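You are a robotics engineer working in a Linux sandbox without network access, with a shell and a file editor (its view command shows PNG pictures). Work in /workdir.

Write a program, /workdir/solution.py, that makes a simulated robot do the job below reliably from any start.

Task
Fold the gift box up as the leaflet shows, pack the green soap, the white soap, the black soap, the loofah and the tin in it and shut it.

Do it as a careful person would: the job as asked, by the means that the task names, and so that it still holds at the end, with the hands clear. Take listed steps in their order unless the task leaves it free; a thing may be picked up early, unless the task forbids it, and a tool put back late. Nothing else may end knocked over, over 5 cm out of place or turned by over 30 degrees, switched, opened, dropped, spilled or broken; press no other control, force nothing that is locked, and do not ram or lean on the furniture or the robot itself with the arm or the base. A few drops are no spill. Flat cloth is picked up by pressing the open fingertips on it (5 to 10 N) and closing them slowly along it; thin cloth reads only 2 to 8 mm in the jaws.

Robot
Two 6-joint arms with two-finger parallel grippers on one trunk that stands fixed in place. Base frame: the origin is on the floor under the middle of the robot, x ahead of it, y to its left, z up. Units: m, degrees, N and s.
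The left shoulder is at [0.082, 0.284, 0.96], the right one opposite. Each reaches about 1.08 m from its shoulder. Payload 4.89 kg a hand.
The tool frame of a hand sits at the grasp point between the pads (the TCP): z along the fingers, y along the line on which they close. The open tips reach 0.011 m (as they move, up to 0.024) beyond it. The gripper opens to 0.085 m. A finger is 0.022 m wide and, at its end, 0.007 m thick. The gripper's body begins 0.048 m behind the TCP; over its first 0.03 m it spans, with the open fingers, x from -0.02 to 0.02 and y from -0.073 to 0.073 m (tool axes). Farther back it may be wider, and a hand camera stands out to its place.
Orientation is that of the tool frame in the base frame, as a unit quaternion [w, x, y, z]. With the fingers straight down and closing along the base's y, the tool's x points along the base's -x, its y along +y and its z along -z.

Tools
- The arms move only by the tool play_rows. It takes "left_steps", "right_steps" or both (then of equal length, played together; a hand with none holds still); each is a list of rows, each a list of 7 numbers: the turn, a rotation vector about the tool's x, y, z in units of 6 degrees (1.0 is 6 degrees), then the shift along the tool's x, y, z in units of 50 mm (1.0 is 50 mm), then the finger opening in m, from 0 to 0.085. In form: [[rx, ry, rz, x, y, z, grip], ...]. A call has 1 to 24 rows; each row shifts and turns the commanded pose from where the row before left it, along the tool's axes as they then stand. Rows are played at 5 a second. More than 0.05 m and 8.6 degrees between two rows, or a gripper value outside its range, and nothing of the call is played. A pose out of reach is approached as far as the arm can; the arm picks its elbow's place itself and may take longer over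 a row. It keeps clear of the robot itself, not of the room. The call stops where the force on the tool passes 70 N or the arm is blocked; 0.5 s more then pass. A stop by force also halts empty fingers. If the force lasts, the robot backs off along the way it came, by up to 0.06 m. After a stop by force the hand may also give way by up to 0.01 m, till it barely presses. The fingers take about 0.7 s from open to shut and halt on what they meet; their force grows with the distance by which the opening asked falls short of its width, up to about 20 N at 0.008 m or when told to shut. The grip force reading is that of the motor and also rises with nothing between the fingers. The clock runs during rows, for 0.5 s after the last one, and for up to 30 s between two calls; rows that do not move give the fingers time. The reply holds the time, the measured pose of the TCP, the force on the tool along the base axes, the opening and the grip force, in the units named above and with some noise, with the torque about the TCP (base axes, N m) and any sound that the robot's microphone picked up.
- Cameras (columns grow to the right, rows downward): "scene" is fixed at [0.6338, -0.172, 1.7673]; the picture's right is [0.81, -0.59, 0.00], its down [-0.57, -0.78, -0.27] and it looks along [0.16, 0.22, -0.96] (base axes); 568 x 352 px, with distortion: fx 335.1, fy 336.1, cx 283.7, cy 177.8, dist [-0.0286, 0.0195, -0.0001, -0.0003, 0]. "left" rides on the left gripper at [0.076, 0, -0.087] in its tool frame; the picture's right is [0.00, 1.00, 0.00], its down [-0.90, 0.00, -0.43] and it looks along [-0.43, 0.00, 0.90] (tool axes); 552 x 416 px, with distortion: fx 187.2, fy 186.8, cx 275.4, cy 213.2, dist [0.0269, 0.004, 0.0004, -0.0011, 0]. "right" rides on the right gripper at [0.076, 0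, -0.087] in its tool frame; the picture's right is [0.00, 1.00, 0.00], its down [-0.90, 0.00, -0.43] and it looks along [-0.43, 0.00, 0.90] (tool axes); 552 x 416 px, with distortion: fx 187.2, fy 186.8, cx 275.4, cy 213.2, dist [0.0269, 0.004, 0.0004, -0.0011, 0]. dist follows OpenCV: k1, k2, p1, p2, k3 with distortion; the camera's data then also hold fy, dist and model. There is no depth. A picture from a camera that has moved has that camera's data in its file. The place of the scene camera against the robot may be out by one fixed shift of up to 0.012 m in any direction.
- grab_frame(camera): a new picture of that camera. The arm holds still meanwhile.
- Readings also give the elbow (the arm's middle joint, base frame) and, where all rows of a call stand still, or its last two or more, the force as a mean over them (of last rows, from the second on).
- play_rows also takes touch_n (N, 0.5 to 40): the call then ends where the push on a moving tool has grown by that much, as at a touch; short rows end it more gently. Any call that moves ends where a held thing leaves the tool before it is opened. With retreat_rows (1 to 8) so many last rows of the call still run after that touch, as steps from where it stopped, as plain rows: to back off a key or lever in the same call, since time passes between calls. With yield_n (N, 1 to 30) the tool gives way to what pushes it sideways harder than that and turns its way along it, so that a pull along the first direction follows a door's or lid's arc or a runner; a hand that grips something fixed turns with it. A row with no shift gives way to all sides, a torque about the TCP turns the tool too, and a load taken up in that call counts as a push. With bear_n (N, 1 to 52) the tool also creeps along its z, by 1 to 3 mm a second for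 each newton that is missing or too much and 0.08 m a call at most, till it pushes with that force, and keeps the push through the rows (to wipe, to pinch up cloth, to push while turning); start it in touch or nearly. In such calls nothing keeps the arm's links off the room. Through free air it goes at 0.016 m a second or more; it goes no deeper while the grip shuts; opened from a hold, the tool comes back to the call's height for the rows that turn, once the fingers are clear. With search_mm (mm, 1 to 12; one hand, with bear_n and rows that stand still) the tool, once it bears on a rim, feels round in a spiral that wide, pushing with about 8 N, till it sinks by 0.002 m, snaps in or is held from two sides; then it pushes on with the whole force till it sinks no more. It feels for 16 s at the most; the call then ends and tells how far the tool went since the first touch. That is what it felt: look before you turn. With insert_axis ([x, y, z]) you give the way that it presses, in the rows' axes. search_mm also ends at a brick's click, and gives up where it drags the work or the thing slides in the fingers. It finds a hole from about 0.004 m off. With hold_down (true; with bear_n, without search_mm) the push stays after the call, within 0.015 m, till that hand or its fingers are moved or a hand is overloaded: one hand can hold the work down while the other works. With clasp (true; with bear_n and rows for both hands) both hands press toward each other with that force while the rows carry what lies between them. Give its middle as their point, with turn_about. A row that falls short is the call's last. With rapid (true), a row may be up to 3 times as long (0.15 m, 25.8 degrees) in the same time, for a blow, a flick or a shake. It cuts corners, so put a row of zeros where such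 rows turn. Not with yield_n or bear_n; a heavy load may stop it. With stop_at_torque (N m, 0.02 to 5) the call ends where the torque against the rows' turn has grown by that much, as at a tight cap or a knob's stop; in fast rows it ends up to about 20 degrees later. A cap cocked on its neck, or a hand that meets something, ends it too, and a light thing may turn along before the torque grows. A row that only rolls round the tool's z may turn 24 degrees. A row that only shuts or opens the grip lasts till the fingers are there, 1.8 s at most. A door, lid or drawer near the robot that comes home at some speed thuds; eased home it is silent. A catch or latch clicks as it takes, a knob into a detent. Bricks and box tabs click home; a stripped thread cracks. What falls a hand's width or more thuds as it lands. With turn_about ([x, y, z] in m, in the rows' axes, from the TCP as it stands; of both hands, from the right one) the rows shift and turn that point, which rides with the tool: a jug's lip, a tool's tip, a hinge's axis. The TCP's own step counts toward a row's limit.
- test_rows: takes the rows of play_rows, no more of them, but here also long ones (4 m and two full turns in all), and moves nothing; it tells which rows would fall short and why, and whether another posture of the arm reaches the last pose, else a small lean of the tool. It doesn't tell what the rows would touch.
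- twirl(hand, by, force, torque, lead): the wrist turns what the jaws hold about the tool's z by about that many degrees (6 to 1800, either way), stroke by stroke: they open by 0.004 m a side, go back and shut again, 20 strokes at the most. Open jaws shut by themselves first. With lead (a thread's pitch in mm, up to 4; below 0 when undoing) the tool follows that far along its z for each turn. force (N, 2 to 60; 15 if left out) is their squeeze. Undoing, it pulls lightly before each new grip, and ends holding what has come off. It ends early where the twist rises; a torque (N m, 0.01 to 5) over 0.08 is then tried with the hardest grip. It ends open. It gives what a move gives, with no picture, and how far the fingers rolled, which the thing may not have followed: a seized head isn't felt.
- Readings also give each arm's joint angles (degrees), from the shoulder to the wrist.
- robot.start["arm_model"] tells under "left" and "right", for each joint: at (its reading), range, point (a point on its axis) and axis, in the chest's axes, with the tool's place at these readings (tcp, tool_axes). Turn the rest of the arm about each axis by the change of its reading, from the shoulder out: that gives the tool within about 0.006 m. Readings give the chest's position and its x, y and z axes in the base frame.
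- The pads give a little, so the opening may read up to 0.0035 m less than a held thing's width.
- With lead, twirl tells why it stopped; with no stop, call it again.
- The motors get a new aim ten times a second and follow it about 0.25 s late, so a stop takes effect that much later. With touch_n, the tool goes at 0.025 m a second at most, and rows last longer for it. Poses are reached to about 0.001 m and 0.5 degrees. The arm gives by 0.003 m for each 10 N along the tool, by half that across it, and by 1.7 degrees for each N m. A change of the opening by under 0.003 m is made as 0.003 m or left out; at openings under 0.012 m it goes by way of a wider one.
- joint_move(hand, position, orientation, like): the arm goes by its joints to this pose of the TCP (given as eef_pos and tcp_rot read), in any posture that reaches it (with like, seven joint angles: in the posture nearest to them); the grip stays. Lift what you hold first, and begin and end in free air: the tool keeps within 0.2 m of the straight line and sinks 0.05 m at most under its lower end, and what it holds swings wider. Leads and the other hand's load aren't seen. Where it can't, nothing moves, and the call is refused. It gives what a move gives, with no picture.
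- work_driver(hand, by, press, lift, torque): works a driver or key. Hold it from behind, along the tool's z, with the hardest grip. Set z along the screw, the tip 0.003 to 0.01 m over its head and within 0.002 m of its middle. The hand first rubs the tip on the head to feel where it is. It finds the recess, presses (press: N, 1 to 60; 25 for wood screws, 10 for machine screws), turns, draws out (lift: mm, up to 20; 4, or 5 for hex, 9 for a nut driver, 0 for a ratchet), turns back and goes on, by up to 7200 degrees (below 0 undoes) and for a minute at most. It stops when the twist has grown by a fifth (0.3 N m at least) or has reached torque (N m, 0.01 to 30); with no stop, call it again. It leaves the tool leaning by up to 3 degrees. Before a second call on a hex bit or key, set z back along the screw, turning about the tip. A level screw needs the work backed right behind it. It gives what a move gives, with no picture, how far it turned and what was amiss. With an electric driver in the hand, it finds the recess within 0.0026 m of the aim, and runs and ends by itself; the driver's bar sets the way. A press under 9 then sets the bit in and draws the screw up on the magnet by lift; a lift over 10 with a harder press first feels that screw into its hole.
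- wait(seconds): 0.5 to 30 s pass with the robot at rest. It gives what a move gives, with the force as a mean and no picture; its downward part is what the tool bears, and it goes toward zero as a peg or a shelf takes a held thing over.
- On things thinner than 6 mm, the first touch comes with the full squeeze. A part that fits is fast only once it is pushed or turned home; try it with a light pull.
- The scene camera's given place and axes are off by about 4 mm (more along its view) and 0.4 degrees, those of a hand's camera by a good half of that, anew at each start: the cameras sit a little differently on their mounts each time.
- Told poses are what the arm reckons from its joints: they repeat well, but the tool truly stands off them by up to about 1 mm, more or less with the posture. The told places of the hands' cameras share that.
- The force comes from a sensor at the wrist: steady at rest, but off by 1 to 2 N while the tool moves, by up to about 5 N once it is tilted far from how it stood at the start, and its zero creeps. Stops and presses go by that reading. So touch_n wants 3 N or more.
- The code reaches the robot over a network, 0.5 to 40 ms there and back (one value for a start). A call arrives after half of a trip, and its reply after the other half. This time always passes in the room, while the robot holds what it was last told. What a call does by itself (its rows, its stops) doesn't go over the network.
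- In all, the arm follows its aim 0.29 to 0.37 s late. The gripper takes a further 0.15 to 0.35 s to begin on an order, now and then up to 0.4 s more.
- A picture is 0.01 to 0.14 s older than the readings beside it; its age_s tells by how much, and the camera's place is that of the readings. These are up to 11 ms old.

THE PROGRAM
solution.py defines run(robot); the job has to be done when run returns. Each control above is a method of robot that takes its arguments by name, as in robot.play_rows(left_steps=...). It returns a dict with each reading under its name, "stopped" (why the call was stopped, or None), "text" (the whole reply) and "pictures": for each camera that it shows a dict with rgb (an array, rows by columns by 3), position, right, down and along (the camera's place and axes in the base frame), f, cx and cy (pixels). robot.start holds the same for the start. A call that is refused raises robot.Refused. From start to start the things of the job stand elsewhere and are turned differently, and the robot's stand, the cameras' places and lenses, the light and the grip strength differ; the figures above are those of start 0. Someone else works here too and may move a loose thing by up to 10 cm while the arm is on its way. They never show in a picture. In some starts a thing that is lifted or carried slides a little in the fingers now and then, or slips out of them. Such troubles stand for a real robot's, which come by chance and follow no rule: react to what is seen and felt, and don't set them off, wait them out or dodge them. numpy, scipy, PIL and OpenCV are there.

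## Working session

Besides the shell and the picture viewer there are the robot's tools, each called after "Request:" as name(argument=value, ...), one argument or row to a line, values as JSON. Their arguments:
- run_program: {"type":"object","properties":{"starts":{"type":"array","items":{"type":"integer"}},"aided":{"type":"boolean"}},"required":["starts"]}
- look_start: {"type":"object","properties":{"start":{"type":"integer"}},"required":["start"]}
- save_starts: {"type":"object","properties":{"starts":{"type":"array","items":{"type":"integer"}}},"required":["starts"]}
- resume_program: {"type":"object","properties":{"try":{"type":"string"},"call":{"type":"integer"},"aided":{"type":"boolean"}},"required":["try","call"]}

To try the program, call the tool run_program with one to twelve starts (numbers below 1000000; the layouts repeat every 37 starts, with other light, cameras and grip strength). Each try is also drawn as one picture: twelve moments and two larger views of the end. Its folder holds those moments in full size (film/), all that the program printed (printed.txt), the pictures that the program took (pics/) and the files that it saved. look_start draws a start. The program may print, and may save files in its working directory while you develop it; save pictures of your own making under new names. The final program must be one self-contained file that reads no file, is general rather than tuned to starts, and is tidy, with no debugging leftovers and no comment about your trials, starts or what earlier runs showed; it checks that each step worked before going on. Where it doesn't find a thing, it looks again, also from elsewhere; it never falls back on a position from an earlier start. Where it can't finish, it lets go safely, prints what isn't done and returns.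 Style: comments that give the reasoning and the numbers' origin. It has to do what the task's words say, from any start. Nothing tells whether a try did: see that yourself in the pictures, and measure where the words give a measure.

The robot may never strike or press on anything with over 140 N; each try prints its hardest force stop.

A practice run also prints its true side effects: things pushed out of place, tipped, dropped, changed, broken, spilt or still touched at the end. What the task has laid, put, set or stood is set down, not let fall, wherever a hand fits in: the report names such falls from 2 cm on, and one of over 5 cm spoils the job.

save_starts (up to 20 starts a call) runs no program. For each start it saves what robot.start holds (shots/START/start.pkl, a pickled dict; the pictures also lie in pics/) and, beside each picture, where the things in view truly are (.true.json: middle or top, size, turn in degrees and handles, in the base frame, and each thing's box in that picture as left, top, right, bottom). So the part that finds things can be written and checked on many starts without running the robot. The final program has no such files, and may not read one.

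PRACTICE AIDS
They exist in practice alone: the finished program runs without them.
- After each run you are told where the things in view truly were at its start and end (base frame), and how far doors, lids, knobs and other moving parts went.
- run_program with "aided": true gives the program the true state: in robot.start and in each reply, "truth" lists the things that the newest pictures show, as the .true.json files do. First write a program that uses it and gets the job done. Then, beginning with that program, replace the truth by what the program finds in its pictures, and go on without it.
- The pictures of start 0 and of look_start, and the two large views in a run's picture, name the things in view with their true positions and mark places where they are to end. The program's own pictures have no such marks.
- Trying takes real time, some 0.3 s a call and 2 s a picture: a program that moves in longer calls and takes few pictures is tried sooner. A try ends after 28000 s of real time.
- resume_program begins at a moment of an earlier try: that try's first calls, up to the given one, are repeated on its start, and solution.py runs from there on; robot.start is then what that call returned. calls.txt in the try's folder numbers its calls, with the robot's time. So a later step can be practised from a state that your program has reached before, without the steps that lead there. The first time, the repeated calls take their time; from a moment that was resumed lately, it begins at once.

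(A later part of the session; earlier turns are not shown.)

```bash
cd /workdir && ls && ls runs | tail -20 && cat runs/074_start4/log.txt | cut -c1-220 | tail -40
```

```text
B
L
LL
M
__pycache__
cam.py
dev
pics
rect.py
runs
shots
solution.py
src
start0
tab.py
068_start27
068_start28
068_start29
068_start30
068_start31
068_start32
068_start33
068_start34
068_start35
068_start36
069_start33
070_start33
071_start33
072_start33
073_start28
074_start1
074_start26
074_start33
074_start4
074_start7
edge (626.4,0.2,739.3)
look #27 t=35 box=(708.5,-60.8) -7.6 err=(0.1,0.5) 0.0 sh=0.88 
look #35 t=47 box=(698.5,-62.0) -3.7 err=(0.1,0.8) 0.0 sh=0.86 
look #43 t=59 box=(695.7,-61.0) -3.3 err=(-0.2,0.7) 0.1 sh=0.90 
   !! #47 stopped in row 13 (left hand): the force on the tool passed its limit at 70 N (the readings are from after the stop); the commanded pose is now the measured one
<run_path>.Trouble: a move was stopped: stopped in row 13 (left hand): the force on the tool passed its limit at 70 N (the readings are from after the stop); the commanded pose is now the measured one ['run', 'bring_to_e
  fail #47 l p=(-10.0,89.7,6.5) F=(-0.9,-1.2,0.7) w=0.0 r p=(-7.8,-170.1,5.8) F=(-0.7,-1.2,3.0) w=0.0 
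```

```bash
cd /workdir && wc -l src/*.py && cat src/a.py src/c.py
```

```text
  113 src/a.py
  356 src/b.py
  138 src/c.py
  156 src/d.py
   86 src/dev.py
  306 src/e.py
  304 src/f.py
   75 src/g.py
   33 src/run.py
   90 src/z.py
 1657 total
"""Fold the flat gift box as its leaflet shows, pack the five goods into it and shut it.

Lengths are in mm and angles in degrees; metres appear only at the robot's interface.
The box frame lies on the table under the middle of the box floor: u runs along the long
walls, away from the robot, v toward the front wall and z upward.
"""
import re
from collections import namedtuple
from functools import partial
from itertools import product

import cv2
import numpy as np
from scipy.optimize import least_squares, minimize
from scipy.spatial.transform import Rotation

HANDS = ('left', 'right')
U, V, UP = np.eye(3)


class Trouble(Exception):
    """A step did not work, so the job cannot go on."""


def turn(axis, angle):
    return Rotation.from_rotvec(np.radians(angle) * np.asarray(axis, float)).as_matrix()


def cos_sin(angle):
    return np.cos(np.radians(angle)), np.sin(np.radians(angle))


def unit(vector):
    return vector / np.linalg.norm(vector, axis=-1, keepdims=True)


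# ---------------------------------------------------------------------------- the box

# The die-cut, measured from pictures of the flat blank. Each panel hangs on its parent by a
# crease through `hinge`; `out` points from that crease to the panel's free edge.
Panel = namedtuple('Panel', 'parent hinge out outline')
CARD = 3.0          # thickness; the creases turn about the card's mid-plane
HALF_U, HALF_V = 96.6, 71.6     # the creases round the box floor
WALL = 45.0         # from a wall's crease to its top
EAR_V, EAR_TOP = 68.3, HALF_U + WALL
LID_V, LID = -HALF_V - WALL, 133.0
FLAP_V, WING_U = LID_V - LID, 92.0
SIDES = {'near': -1, 'far': 1}


def die_cut():
    def across(parent, v, out, *half):
        return Panel(parent, (0, v), (0, out), list(half) + [(-u, w) for u, w in half[::-1]])

    panels = {
        'floor': across(None, 0, 1, (HALF_U, -HALF_V), (HALF_U, HALF_V)),
        'front wall': across('floor', HALF_V, 1, (HALF_U, HALF_V), (HALF_U, 116.5)),
        'wall top': across('front wall', 116.5, 1, (94, 116.5), (94, 123.3)),
        'inner wall': across('wall top', 123.3, 1, (94, 123.3), (91, 166.3), (69, 166.3),
                             (68, 169), (36, 169), (35, 166.3)),
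        'back wall': across('floor', -HALF_V, -1, (HALF_U, -HALF_V), (HALF_U, LID_V)),
        'lid': across('back wall', LID_V, -1, (WING_U, LID_V), (WING_U, FLAP_V)),
        'flap': across('lid', FLAP_V, -1, (87.5, FLAP_V), (75.5, -286.2))}
    for side, sign in SIDES.items():
        def beside(parent, hinge, out, *outline):
            return Panel(parent, hinge, out, [(sign * u, v) for u, v in outline])

        wall = side + ' side'
        panels[wall] = beside('floor', (sign * HALF_U, 0), (sign, 0), (HALF_U, -EAR_V),
                              (EAR_TOP, -EAR_V), (EAR_TOP, EAR_V), (HALF_U, EAR_V))
        for end, way, tip in (('front', 1, 126.7), ('back', -1, 120.5)):
            panels[f'{side} {end} ear'] = beside(
                wall, (0, way * EAR_V), (0, way), (98.6, way * EAR_V), (139.7, way * EAR_V),
                (139.7, way * (tip - 20)), (129.5, way * tip), (98.6, way * tip))
        panels[side + ' wing'] = beside('lid', (sign * WING_U, 0), (sign, 0), *[
            (WING_U + r, LID_V - s) for s, r in
            ((6, 0), (10, 11), (14, 16), (20, 21.7), (30, 28.6), (45, 36.7), (112, 37), (126, 0))])
    return panels


PANELS = die_cut()


def fold(angles):
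    """Each panel's (turn, shift) from the flat blank to the box frame, at these crease angles."""
    placed = {'floor': (np.eye(3), np.zeros(3))}
    for name, (parent, hinge, out, _) in list(PANELS.items())[1:]:
        axes, shift = placed[parent]
        bend = turn((out[1], -out[0], 0), angles.get(name, 0))
        pivot = np.array([*hinge, CARD / 2])
        placed[name] = axes @ bend, axes @ (pivot - bend @ pivot) + shift
    return placed


class Box:
    """Where the box stands and how far each of its creases is folded."""

    def __init__(self, origin, yaw, angles=()):
        self.origin, self.yaw = np.array(origin, float), yaw
        self.axes = turn(UP, yaw)
        self.angles = dict(angles)

    def world(self, points):
        return np.asarray(points, float) @ self.axes.T + self.origin

    def local(self, points):
        return (np.asarray(points, float) - self.origin) @ self.axes

    def slabs(self):
        """Per panel, the outline of its two faces in the base frame."""
        return {name: self.world(np.array(
            [[(*corner, z) for corner in PANELS[name].outline] for z in (0, CARD)]) @ axes.T + shift)
            for name, (axes, shift) in fold(self.angles).items()}


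# ---------------------------------------------------------------------------- moving

Pose = namedtuple('Pose', 'place axes grip')
DOWN = np.diag([-1.0, 1.0, -1.0])
OPEN = 85.0
TIP_CORNERS = np.array([[x, y, 0] for x in (-11, 11) for y in (-4, 4)], float)


def tool(yaw=0, lean_u=0, lean_v=0):
    """Fingers down and closing along v, then turned by `yaw`, with the wrist leant to u and v."""
    return turn(U, -lean_v) @ turn(V, lean_u) @ turn(UP, yaw) @ DOWN


def aimed(along, camera_side):
    """The tool's axes with the fingers along one direction and the camera toward another."""
    z = unit(along)
    x = unit(camera_side - z * (camera_side @ z))
    return np.column_stack([x, np.cross(z, x), z])


def tip_reach(grip):
    """How far the tips stand beyond the TCP: the fingers swing on 57.5 mm links, from the
    data sheet's 11 mm when open to its 24 mm when shut."""
    return np.sqrt(57.5 ** 2 - (grip / 2 - 5.7) ** 2) - 33


def tips_at(point, axes, grip=0, finger=0):
    """The pose with the fingertips at `point`. With `finger` +1 or -1 it is the inner edge of
    that one fingertip instead of the middle between the two."""
    return Pose(point - axes @ [0, finger * grip / 2, tip_reach(grip)], axes, grip)


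class Arms:
    """Both arms, led through absolute poses; keeps the commanded poses that rows start from."""

    def __init__(self, robot):
        self.robot, self.reading = robot, dict(robot.start)
        self.aim = {hand: self.pose(hand) for hand in HANDS}
        self.clicks = 0
        self.holding = False    # whether the left hand carries a good

    def pose(self, hand):
        w, x, y, z = self.reading[hand + '_tcp_rot']
        return Pose(1000 * np.array(self.reading[hand + '_eef_pos']),
                    Rotation.from_quat([x, y, z, w]).as_matrix(),
                    np.clip(1000 * self.reading[hand + '_grip_width'], 0, OPEN))

    def tip(self, hand):
        place, axes, grip = self.pose(hand)
        return place + axes[:, 2] * tip_reach(grip)

    def force(self, hand):
        return np.array(self.reading[hand + '_contact_force'])

    def resume(self, hand):
        """Go on from where the hand is: after a stop or a press that is its commanded pose."""
        self.aim[hand] = self.pose(hand)._replace(grip=self.aim[hand].grip)

    def call(self, control, **arguments):
        try:
            reply = getattr(self.robot, control)(**arguments)
        except self.robot.Refused as refusal:
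            raise Trouble(f'the robot refused a move: {refusal}') from refusal
        self.reading.update(reply)
        self.clicks += sum(line.count('click') for line in reply['text'].splitlines() if 'heard' in line)
        return reply

    def wait(self, seconds):
        return self.call('wait', seconds=seconds)

    def trace(self, ways, step):
        """The ways cut into poses one row apart, both hands reaching each waypoint together."""
        path, last = [], {hand: self.aim[hand] for hand in ways}
        for index in range(max(map(len, ways.values()))):
            goal = {hand: way[min(index, len(way) - 1)] for hand, way in ways.items()}
            spin = {hand: Rotation.from_matrix(last[hand].axes.T @ goal[hand].axes).as_rotvec(True)
                    for hand in ways}
            count = int(np.ceil(max([1] + [np.linalg.norm(spin[hand]) / 8 for hand in ways] + [
                np.linalg.norm(goal[hand].place - last[hand].place) / step for hand in ways]) - 1e-6))
            path += [{hand: Pose(last[hand].place + part * (goal[hand].place - last[hand].place),
                                 last[hand].axes @ turn(spin[hand], part), goal[hand].grip)
                      for hand in ways} for part in np.arange(1, count + 1) / count]
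            last = goal
        return path

    def row(self, hand, pose):
        last, self.aim[hand] = self.aim[hand], pose
        spin = Rotation.from_matrix(last.axes.T @ pose.axes).as_rotvec(True)
        return [float(x) for x in (*spin / 6, *(pose.place - last.place) @ last.axes / 50, pose.grip / 1000)]

    def reaches(self, hand, pose):
        """Whether the arm gets there with 15 mm to spare, which keeps its elbow bent."""
        last = self.aim[hand]
        rows = [self.row(hand, pose._replace(place=pose.place + 15 * U))]
        self.aim[hand] = last
        return 'fall short' not in self.call('test_rows', **{hand + '_steps': rows})['text']

    def play(self, ways, step=40, rest=0, **options):
        """Lead the hands through their ways. Returns whether they got to the end: a touch that
        was asked for, or the loss of a carried thing, ends the way early."""
        path = self.trace(ways, step)
        path += path[-1:] * rest
        while path:
            rows, path = path[:24], path[24:]
            reply = self.call('play_rows', **options, **{
                hand + '_steps': [self.row(hand, poses[hand]) for poses in rows] for hand in ways})
            if reply['stopped'] or 'bear_n' in options:
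                for hand in ways:
                    self.resume(hand)
            if 'out of reach' in reply['text']:
                raise Trouble('a pose was out of reach')
            if not reply['stopped']:
                continue
            if 'left the tool' in reply['text']:
                if self.holding:
                    self.holding = False
                    return False
                # Card that slides off a finger is reported like a lost load; nothing is lost.
                left = rows[int(re.search(r'in row (\d+)', reply['text'])[1]):] + path or rows[-1:]
                path = self.trace({hand: [poses[hand] for poses in left] for hand in ways}, step)
            elif 'touch_n' in options and 'as much as was asked' in reply['text']:
                return False
            else:
                raise Trouble(f"a move was stopped: {reply['stopped']}")
        return True

    def go(self, hand, *poses, **options):
        return self.play({hand: poses}, **options)

    def shift(self, hand, by, **options):
        return self.go(hand, self.aim[hand]._replace(place=self.aim[hand].place + by), **options)

    def grip(self, hand, opening, **options):
        """Set the jaws where the hand stands; returns the opening that they reach."""
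        self.go(hand, self.aim[hand]._replace(grip=opening), **options)
        return self.pose(hand).grip
```

```bash
cd /workdir && cat src/d.py src/e.py
```

```text
# ---------------------------------------------------------------------------- the job

TABLE_GUESS = 740.0     # a usual table height, for the first picture; it is then measured
SIDE_OF = {'left': 1, 'right': -1}
# The creases whose angles show in the box's outline; the others lie in front of more card.
OUTLINED = ('near side', 'far side', 'front wall', 'back wall', 'lid', 'near wing', 'far wing', 'flap')


class Bench:
    """The means that all steps share: finding the box, holding it and pushing its panels."""

    def __init__(self, robot):
        self.arms = Arms(robot)
        self.go = self.arms.go
        self.mounts = {camera: np.zeros(6) for camera in ('scene', *HANDS)}
        self.box = self.edge = self.support = None

    def view(self, camera):
        picture = self.arms.call('grab_frame', camera=camera)['pictures'][camera]
        return View(picture, camera, self.mounts[camera])

    def at(self, point, axes, grip=0, finger=0):
        """As `tips_at`, with the point and the axes in the box frame."""
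        return tips_at(self.box.world(point), self.box.axes @ axes, grip, finger)

    def tip(self, hand, finger=0):
        """Where the fingertips, or one of them, are in the box frame."""
        pose = self.arms.pose(hand)._replace(grip=self.arms.aim[hand].grip)
        return self.box.local(pose.place + pose.axes @ [0, finger * pose.grip / 2, tip_reach(pose.grip)])

    def peg(self, axes, point, normal, gap=0):
        """Shut fingertips that touch, from the side `normal`, the card whose middle holds `point`."""
        corners, normal = TIP_CORNERS @ axes.T, np.asarray(normal, float)
        depth = corners @ normal
        # A soft minimum lets the contact pass smoothly from one corner of the tips to the next.
        contact = np.average(corners, 0, np.exp(-depth / 1.5))
        contact += normal * (depth.min() - contact @ normal)
        return self.at(point + normal * (CARD / 2 + gap) - contact, axes)

    def push(self, axes, panel, spot, angles, gap=0):
        """Shut fingertips on a panel's outer face, at `spot` of the blank folded by `angles`."""
        turned, shift = fold(angles)[panel]
        return self.peg(axes, turned @ [*spot, CARD / 2] + shift, -turned[:, 2], gap)

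    def approach(self, hand, *poses):
        """Go close above the box; the other hand's camera then checks that the box
        has not been moved meanwhile. One view places it to about 2 mm."""
        self.go(hand, *poses, rest=1)
        now, support = fit_box([self.view('left' if hand == 'right' else 'right')], self.box, reaches=(6, 3))
        if share(support) < 0.45 or np.linalg.norm(now.origin - self.box.origin) > 5:
            raise Trouble('the box has been moved')

    def pin(self, hand, point, axes):
        """Hold the box down with shut fingertips; 30 N outlast the creases' pull and twist."""
        u, v, z = point
        self.approach(hand, *(self.at([u, v, height], axes) for height in (z + 75, max(z + 20, 55))))
        self.go(hand, *(self.at([u, v, z + height], axes) for height in (13, 2.5)), rest=1)
        self.go(hand, self.arms.aim[hand], rest=7, bear_n=30, hold_down=True,
                insert_axis=[float(x) for x in -UP @ self.arms.aim[hand].axes])
        if abs(self.tip(hand)[2] - z) > 7:
            raise Trouble('the holding finger did not land on the box')

    def unpin(self, hand, by=(0, 0, 70)):
        """Lift a pressing hand off; the first 10 mm only undo the arm's give."""
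        self.arms.resume(hand)
        self.arms.shift(hand, self.box.axes @ by, step=20, rest=3)
        self.arms.resume(hand)

    def lookout(self, hand):
        """A hand's place for looking: beside the box, and on the right clear of the raised lid."""
        side, (x, y, z) = SIDE_OF[hand], self.box.origin
        aside, above = (190, 240) if hand == 'right' and 'back wall' in self.box.angles else (150, 160)
        return tips_at([min(x + 10, 770), y + side * aside, z + above], tool(0, 5, 15 * side), OPEN)

    def look(self):
        self.arms.play({hand: [self.lookout(hand)] for hand in HANDS}, rest=2)
        return [self.view(hand) for hand in HANDS]

    def survey(self, expected=None):
        """Look at the box from both sides and refit its place and its creases. Those just
        worked on are given with the angles expected, but may have stopped anywhere short."""
        known, expected = self.box, expected or {}
        loose = {name: 10 if name in expected else 0.7 for name in OUTLINED if name in {**known.angles, **expected}}

        def best_fit(around, shifts, shortfalls, **options):
            fits = [(fit_box(views, Box(around.origin + shift, around.yaw, {**known.angles, **{
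                name: angle + short * (known.angles.get(name, 0) - angle) for name, angle in expected.items()}}),
                loose, **options), short) for shift in shifts for short in (shortfalls if expected else [0])]
            # Other angles than those expected have to fit clearly better.
            return max(fits, key=lambda fit: share(fit[0][1]) - 0.04 * (fit[1] > 0))[0]

        views = self.look()
        self.box, self.support = best_fit(known, [0], (0, 0.25, 0.5, 0.75, 1))
        if share(self.support) < 0.6:
            # Someone may have moved the box, so the fit is begun from places all round.
            shifts = grid((-120, 121), (-120, 121), 0, 40).reshape(-1, 3)
            self.box, _ = best_fit(known, shifts[np.linalg.norm(shifts, axis=1) < 130], (0, 1),
                                   reaches=(30, 20, 12, 6, 3))
            views = self.look()
            self.box, self.support = best_fit(self.box, [0], (0, 0.25, 0.5, 0.75, 1))
        if share(self.support) < 0.6:
            raise Trouble('the box does not look as it should')
        return views

    def spot_blank(self):
        """The blank's rough place, from the scene camera or else from the hands, held high."""
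        finds = [search_blank(self.view('scene'), TABLE_GUESS)]
        for aside in (200, 60, 340):
            if max(score for _, score in finds) > 0.75:
                break
            self.arms.play({hand: [tips_at([700, side * 130 + aside - 200, TABLE_GUESS + 300], tool(), OPEN)]
                            for hand, side in SIDE_OF.items()}, rest=2)
            finds += [search_blank(self.view(camera), TABLE_GUESS) for camera in self.mounts]
        rough, score = max(finds, key=lambda find: find[1])
        if score < 0.6:
            raise Trouble('the blank was not found')
        return rough

    def measure_blank(self, rough):
        """Measure the blank's place, the table's height and edge, and the hand cameras' true
        places. Returns whether it all fits together."""
        # Rolling a wrist moves its camera's error round but not the blank, which tells them apart.
        middle, views = rough.world([0, -60, 0]), []
        middle[0] = min(middle[0] - 30, 790)      # within both arms' reach
        for yaw, height in ((0, 200), (90, 130), (-70, 150), (0, 110)):
            self.arms.play({hand: [tips_at(middle + [0, 170 * side, height], tool(-side * yaw, 0, 12 * side), OPEN)]
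                            for hand, side in SIDE_OF.items()}, rest=2)
            views += [self.view(hand) for hand in HANDS]
        rough, _ = fit_box(views[:2], rough, reaches=(24, 14, 8))
        self.box, support = fit_box(views, rough, calibrate=True, height=20)
        if share(support) < 0.8:
            return False
        self.arms.play({'left': [self.at([-10, 190, 130], tool(0, -10, 12))],
                        'right': [self.at([-30, -100, height], tool()) for height in (40, 14)]})
        if self.go('right', self.at([-30, -100, -8], tool()), touch_n=5, step=2):
            return False
        self.box.origin[2] = self.arms.tip('right')[2] + 0.3 - CARD     # the pads give 0.3 mm
        self.arms.shift('right', 40 * UP)
        self.box, _ = fit_box(views, self.box, calibrate=True)
        views += self.look()
        self.edge = find_table_edge(views, self.box.origin[2])
        # The touch counts only if the blank still lies where it was.
        now, support = fit_box(views[-2:], self.box)
        return self.edge is not None and share(support) > 0.7 and np.linalg.norm(now.origin - self.box.origin) < 4

    def find_blank(self):
        if not any(self.measure_blank(self.spot_blank()) for _ in range(4)):
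            raise Trouble('the blank and the table edge could not be measured')

    def by_edge(self, inset, y):
        """The box set square to the table's edge, with its middle this far in."""
        x, slope = self.edge
        yaw = -np.degrees(np.arctan(slope))
        return Box([x + y * slope, y, self.box.origin[2]] + turn(UP, yaw) @ U * inset, yaw, self.box.angles)


# A crease springs back to about 0.586 of the angle at which it was held for some seconds,
# so a panel that is to stand at 90 degrees is first held at over 150.
STANDING = {'near side': 90, 'far side': 90}
OVERHANG_INSET = 60     # leaves 36 mm of the walls beyond the table's edge, for a finger beneath


class Folder(Bench):
    """Steps 2 to 7 of the leaflet."""

    def drag(self, goal):
        """Slide the blank under two pressed fingertips, which fix its turn as well as its place."""
        start = self.box
        front = 90 if start.angles.get('front wall', 0) < 10 else 20

        def pressed(height):
            return {'left': [self.at([-10, front, height], tool(0, -15, 10))],
                    'right': [self.at([-10, -170, height], tool(0, -15, -10))]}

        self.arms.play(pressed(110))
        self.arms.play(pressed(20), rest=3)
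        self.arms.play(pressed(0), step=8, rest=1)      # 3 mm of the arms' give make 10 N
        ways = {hand: [] for hand in HANDS}
        for part in np.linspace(0, 1, 13)[1:]:
            self.box = Box(start.origin + part * (goal.origin - start.origin),
                           start.yaw + part * (goal.yaw - start.yaw))
            for hand in HANDS:
                ways[hand] += pressed(0)[hand]
        for way in ways.values():     # the arms give 2.5 mm before the card follows
            way.append(way[-1]._replace(place=way[-1].place + 2.5 * unit(way[-1].place - way[-2].place)))
        self.arms.play(ways)
        self.arms.play(pressed(12), step=10)

    def bring_to_edge(self, slack=3):
        """A flat panel offers no hold, so the blank is slid partly over the table's edge."""
        goal, gain = self.by_edge(OVERHANG_INSET, -60), 1.08
        for _ in range(7):
            start = self.box
            miss, twist = goal.origin - start.origin, goal.yaw - start.yaw
            if abs(miss @ goal.axes[:, 0]) < slack and np.linalg.norm(miss) < 5 * slack and abs(twist) < slack / 3:
                return
            # The card creeps under the pads, so they go farther by the share lost last time.
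            self.drag(Box(start.origin + gain * miss, start.yaw + gain * twist))
            self.box = Box(goal.origin, goal.yaw, start.angles)
            self.survey()
            got = (self.box.origin - start.origin) @ miss / (miss @ miss)
            if np.linalg.norm(miss) > 15:
                gain = np.clip(gain / max(got, 0.1), 1, 1.7)
        raise Trouble('the blank could not be brought to the table edge')

    def fold_far_side(self):
        """This side lies flat on the table: one pad presses against its cut edge and lifts it
        by friction, till the crease has taken enough set for the pad to get behind it."""
        def finger(r, z):
            return self.at([HALF_U + r, -5, z], tool(90, 5, 0), 60, finger=-1)

        def behind(angle):
            c, s = cos_sin(angle)
            return finger(39 * c + 1.5 * s, 1.5 + 39 * s - 1.5 * c)

        self.pin('left', [-40, 20, CARD], tool(0, -20, 25))
        self.go('right', finger(52, 90), finger(52, 20), finger(52, 4), rest=1)
        missed = self.go('right', finger(52, -6), touch_n=3, step=1.5)
        low = self.tip('right', -1)[2]
        if missed or self.go('right', finger(36, low), touch_n=4, step=1.5):
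            raise Trouble("the far side's edge was not felt")
        rim = self.tip('right', -1)[0] - HALF_U

        def rubbing(angle, squeeze=8):
            c, s = cos_sin(angle)
            return finger(rim - WALL + (WALL - squeeze) * c, low + (WALL - squeeze) * s)

        def hooking(angle):
            c, s = cos_sin(angle)
            return finger(rim - 5 - WALL * (1 - c), WALL * s - 8)

        self.go('right', *map(rubbing, (0, 0, 8, 16, 24, 33, 40)))
        self.go('right', rubbing(24, 4), rubbing(14, -3), finger(rim + 6, 2))
        self.go('right', *map(hooking, (12, 20, 28, 36, 44)),
                finger(22, 30), finger(16, 32), finger(10, 33), finger(0, 34))
        self.go('right', *map(behind, (105, 120, 130, 145, 165)))
        self.arms.wait(8)
        self.go('right', *map(behind, (140, 120, 100)), finger(10, 38), finger(22, 40), finger(22, 90),
                self.lookout('right'))
        self.unpin('left')

    def fold_near_side(self):
        """This side overhangs the table, so the fingertips take it from below."""
        def on_side(angle, r=37, gap=0):
            axes = tool(90, np.interp(angle, [60, 160], [-50, -20]), 0)
            return self.push(axes, 'near side', (-HALF_U - r, -20), {'near side': angle}, gap)

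        axes = tool(90, -50, 0)
        self.pin('left', [45, 45, CARD], tool(0, -10, 30))
        self.go('right', self.at([-130, -120, 130], tool(60, -30, 0)), self.at([-175, -20, 90], axes),
                self.at([-175, -20, -24], axes), self.at([-132, -20, -24], axes))
        self.go('right', *map(on_side, np.linspace(0, 163, 13)))
        self.arms.wait(8)
        self.go('right', *map(on_side, (140, 120, 95)), on_side(75, 38, 8), self.at([-135, -20, 90], axes),
                self.at([-130, -110, 110], tool()), self.lookout('right'))
        self.unpin('left')

    def fold_ear(self, hand, side, end):
        """Sweep an ear round, touching it low down, where that loads the side's crease least. The
        pad rises as the ear comes square, which keeps its tip out of the tab slots in the floor."""
        name, way = f'{side} {end} ear', 1 if end == 'front' else -1

        def on_ear(angle, above=0, gap=0):
            axes = tool(0, 0, 18 * way * max(cos_sin(angle)[1], 0))
            z = np.interp(angle, [-30, 85, 105, 152], [10, 15, 15, 13]) + above
            spot = SIDES[side] * (HALF_U + z - CARD / 2), way * (EAR_V + 40)
            return self.push(axes, name, spot, {**STANDING, name: angle}, gap)

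        self.go(hand, on_ear(-30, 74, 18), on_ear(-30, 0, 18), *map(on_ear, np.linspace(-30, 152, 15)))
        if np.linalg.norm(self.arms.force(hand)) > 9:       # its crease takes about 2 N
            raise Trouble(f'the {name} caught')
        self.arms.wait(5)
        self.go(hand, *map(on_ear, np.linspace(152, 75, 5)[1:]), on_ear(70, 0, 3), on_ear(70, 66, 3))

    def set_side(self, hand, side, angle):
        """A crease sticks within a few degrees of its rest, so a small push past upright sets
        a side in (to an angle over 90) or out."""
        def on_side(angle_now, z, gap=0):
            point = SIDES[side] * (HALF_U + 33 * cos_sin(angle_now)[0]), 40, z
            return self.peg(tool(0, 0, 8 * SIDE_OF[hand]), point, np.sign(angle - 90) * SIDES[side] * U, gap)

        self.go(hand, on_side(90, 80, 20), on_side(90, 34, 20), on_side(angle, 34), on_side(angle, 34),
                on_side(90, 34, 12), on_side(90, 80, 12))

    def fold_back_ears(self):
        self.pin('left', [45, 45, CARD], tool(0, -10, 30))
        for side in SIDES:
            self.fold_ear('right', side, 'back')
        self.go('right', self.lookout('right'))
        self.unpin('left')

    def fold_front_ears(self):
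        self.pin('right', [0, -35, CARD], tool(0, -10, -30))
        for side in ('far', 'near'):
            self.fold_ear('left', side, 'front')
            self.set_side('left', side, 93)     # folding its ears has leant it outward
        self.go('left', self.lookout('left'))
        self.unpin('right')

    def raise_front_wall(self):
        """Lift the front wall by its overhanging end and roll the inner wall over the ears."""
        axes = tool(0, -68, 0)

        def under(angle, u=-76, gap=0):
            return self.push(axes, 'front wall', (u, HALF_V + 78), {'front wall': angle}, gap)

        def over(angle, gap=0):
            # The wall top's two creases give together, so the pivot wanders from one to the other.
            c, s = cos_sin(angle)
            pivot = [-70, *(np.interp(angle, [90, 180], ends) for ends in ([70, 65], [50, 46.5]))]
            return self.peg(tool(0, np.interp(angle, [95, 190], [-68, -22]), 0),
                            pivot + 32 * (c * V + s * UP), s * V - c * UP, gap)

        self.go('left', self.at([-140, 150, 90], axes), under(0, -125, 12), under(0, gap=12))
        self.go('left', *map(under, range(0, 91, 10)))
        self.go('left', *map(over, (105, 120, 135, 150, 165, 180, 195, 210, 225, 235)))
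        self.arms.wait(5)
        self.go('left', over(210), over(180), over(150, 2), over(125, 8), over(100, 12),
                self.at([-76, 100, 120], tool(0, -40, 0)))

    def seat_inner_wall(self):
        """Straddle the two walls and pinch them together. The tabs stall on the floor on their
        way in, so the pinch is low and lifts as it shuts. Returns whether they got there."""
        def outer(v, z, lean=0, grip=40):
            return self.at([0, v, z], tool(0, 0, lean), grip, finger=1)

        face = HALF_V + CARD / 2 + 0.4
        self.go('left', outer(150, 110, 55), outer(140, 52, 55), outer(110, 30, 55))
        for v, z, lean in ((92, 33, 52), (face, 34, 45), (face, 34, 30), (face, 34, 15), (face, 33, 2),
                           (face, 24, 0), (face, 16, 0)):
            self.go('left', outer(v, z, lean))
        self.go('left', *(outer(face, z, 0, grip) for z, grip in ((14, 36), (11, 32), (8, 28), (5, 24))), rest=3)
        self.arms.grip('left', 0)
        for inward, lift in [(1, 2)] * 4 + [(2, 1), (0.5, 1.5), (0, 1.5), (0, 1.5)]:
            self.arms.shift('left', self.box.axes @ [0, inward, lift], rest=2)
            seated = self.arms.pose('left').grip < 10.5     # three layers of card
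            if seated:
                break
        self.arms.grip('left', 40)
        self.unpin('left', (0, 0, 80))
        return seated

    def press_tabs(self, u):
        """Press the wall top down; 12 mm of the arm's give make the 25 N that the tabs need."""
        def top(z):
            return self.at([u, 66, z], tool(0, 0, 8))

        self.go('left', top(90), top(56), rest=2)
        self.go('left', top(36), step=3, rest=6)
        self.go('left', top(90))

    def fold_front_wall(self):
        self.pin('right', [0, -35, CARD], tool(0, -10, -30))
        self.raise_front_wall()
        self.arms.clicks = 0
        if not any(self.seat_inner_wall() for _ in range(3)):
            raise Trouble('the inner wall would not go in')
        for u in (0, -52, 52):
            self.press_tabs(u)
            if self.arms.clicks >= 2:
                break
        else:
            raise Trouble("the inner wall's two tabs did not click home")
        self.go('left', self.lookout('left'))
        self.unpin('right')

    def fold_back_wall(self):
        """The ears stop this wall upright, so it springs half way back till the lid holds it."""
        axes = tool(0, -64, 0)

        def under(angle, u=-78, gap=0):
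            return self.push(axes, 'back wall', (u, -HALF_V - 40), {'back wall': angle}, gap)

        self.pin('left', [0, 5, CARD], tool(0, -10, 12))
        self.go('right', self.at([-100, -130, 120], tool(0, -30, 0)), self.at([-140, -112, 60], axes),
                under(0, -135, 14), under(0, gap=14))
        self.go('right', *map(under, [*range(0, 81, 10), 88]))
        self.arms.wait(5)
        self.go('right', under(80), under(65), under(50, gap=3), under(40, gap=5), under(40, -140, 5),
                self.at([-190, -150, 200], tool(0, -40, -15)), self.at([-60, -200, 240], tool(0, -10, -15)))
        self.unpin('left')

    def lid_axes(self, angles=None):
        """The lid's crease, its direction from there and its inner face's normal."""
        turned, shift = fold(angles or self.box.angles)['lid']
        return turned @ [0, LID_V, CARD / 2] + shift, -turned[:, 1], turned[:, 2]

    def pinch_card(self, pose, what):
        """Shut the right jaws on a panel, by way of 20 mm so that they meet it gently."""
        self.go('right', pose._replace(grip=20))
        if not 1.5 < self.arms.grip('right', 0) < 6:
            raise Trouble(f'the jaws missed the {what}')

    def fold_wing(self, side):
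        """A push would turn the whole box, so the jaws grip the wing and twist it. They swivel
        outward on it as it comes over, which keeps their knuckles off the lid."""
        crease, along, normal = self.lid_axes()
        sign = SIDES[side]

        def on_wing(angle, grip=0, back=0, swivel=None):
            c, s = cos_sin(angle)
            out = sign * c * U + s * normal
            c, s = cos_sin(np.interp(angle, [25, 100], [15, 52]) if swivel is None else swivel)
            fingers = -(c * along + s * out)
            point = crease + sign * WING_U * U + 104 * along + 29.5 * out + (6 - back) * fingers
            return self.at(point, aimed(fingers, -sign * out), CARD)._replace(grip=grip)

        self.pin('left', [0, 5, CARD], tool(0, -10, 12))
        self.go('right', on_wing(0, OPEN, 90, 0), on_wing(0, OPEN, 40, 0), on_wing(0, OPEN, -6), rest=1)
        self.pinch_card(on_wing(0), side + ' wing')
        self.go('right', *map(on_wing, [*range(10, 141, 10), 147, 153]))
        self.arms.wait(6)
        self.go('right', *(on_wing(angle, swivel=52) for angle in (137, 121, 105, 90)))
        self.arms.grip('right', 25)
        self.go('right', on_wing(90, 25, 60, 52), on_wing(70, 50, 100, 30), on_wing(40, OPEN, 110, 10),
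                on_wing(0, OPEN, 110, 0), self.at([0, -250, 260], tool(0, 0, -35), OPEN))
        self.unpin('left')

    def hold_front_wall(self):
        """Hold the box by its wall top, leaning far out so that the lid and right hand get by."""
        self.pin('left', [0, 66.5, 48], tool(0, -5, 55))

    def fold_flap(self):
        """The flap is left short of square: its spring against the wall keeps the lid shut."""
        crease, along, normal = self.lid_axes()

        def on_flap(angle, grip=0, back=0):
            c, s = cos_sin(angle)
            out = c * along + s * normal
            return self.at(crease + LID * along + (13 + back) * out, aimed(-out, -U), CARD)._replace(grip=grip)

        self.hold_front_wall()
        self.go('right', on_flap(0, OPEN, 70), on_flap(0, OPEN, 30), on_flap(0, OPEN, -4), rest=1)
        self.pinch_card(on_flap(0), 'flap')
        self.go('right', *map(on_flap, np.linspace(0, 115, 14)[1:]))
        self.arms.wait(5)
        self.go('right', *map(on_flap, np.linspace(115, 68, 5)[1:]))
        self.arms.grip('right', 25)
        self.go('right', on_flap(68, 25, 50), self.lookout('right'))
        self.unpin('left', (0, 20, 50))

    def bring_onto_table(self):
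        """Take the box by its front wall and stand it wholly on the table, where the left arm
        reaches it with room to lean. Nothing is done if it stands near there already."""
        def on_wall(z, grip):
            return self.at([0, 68.2, z], tool(), grip)

        goal = self.by_edge(HALF_U + 17, 10)
        miss = self.box.local(goal.origin)
        if miss[0] < 20 and np.linalg.norm(miss) < 45 and abs(goal.yaw - self.box.yaw) < 12:
            return
        self.approach('left', on_wall(90, 40), on_wall(60, 40))
        self.go('left', on_wall(28, 40))
        if not 6 < self.arms.grip('left', 4) < 13:
            raise Trouble('the jaws missed the front wall')
        self.box = goal
        self.go('left', on_wall(28, 4), step=12)
        self.arms.grip('left', 40)
        self.go('left', on_wall(90, 40))
        self.survey()
```

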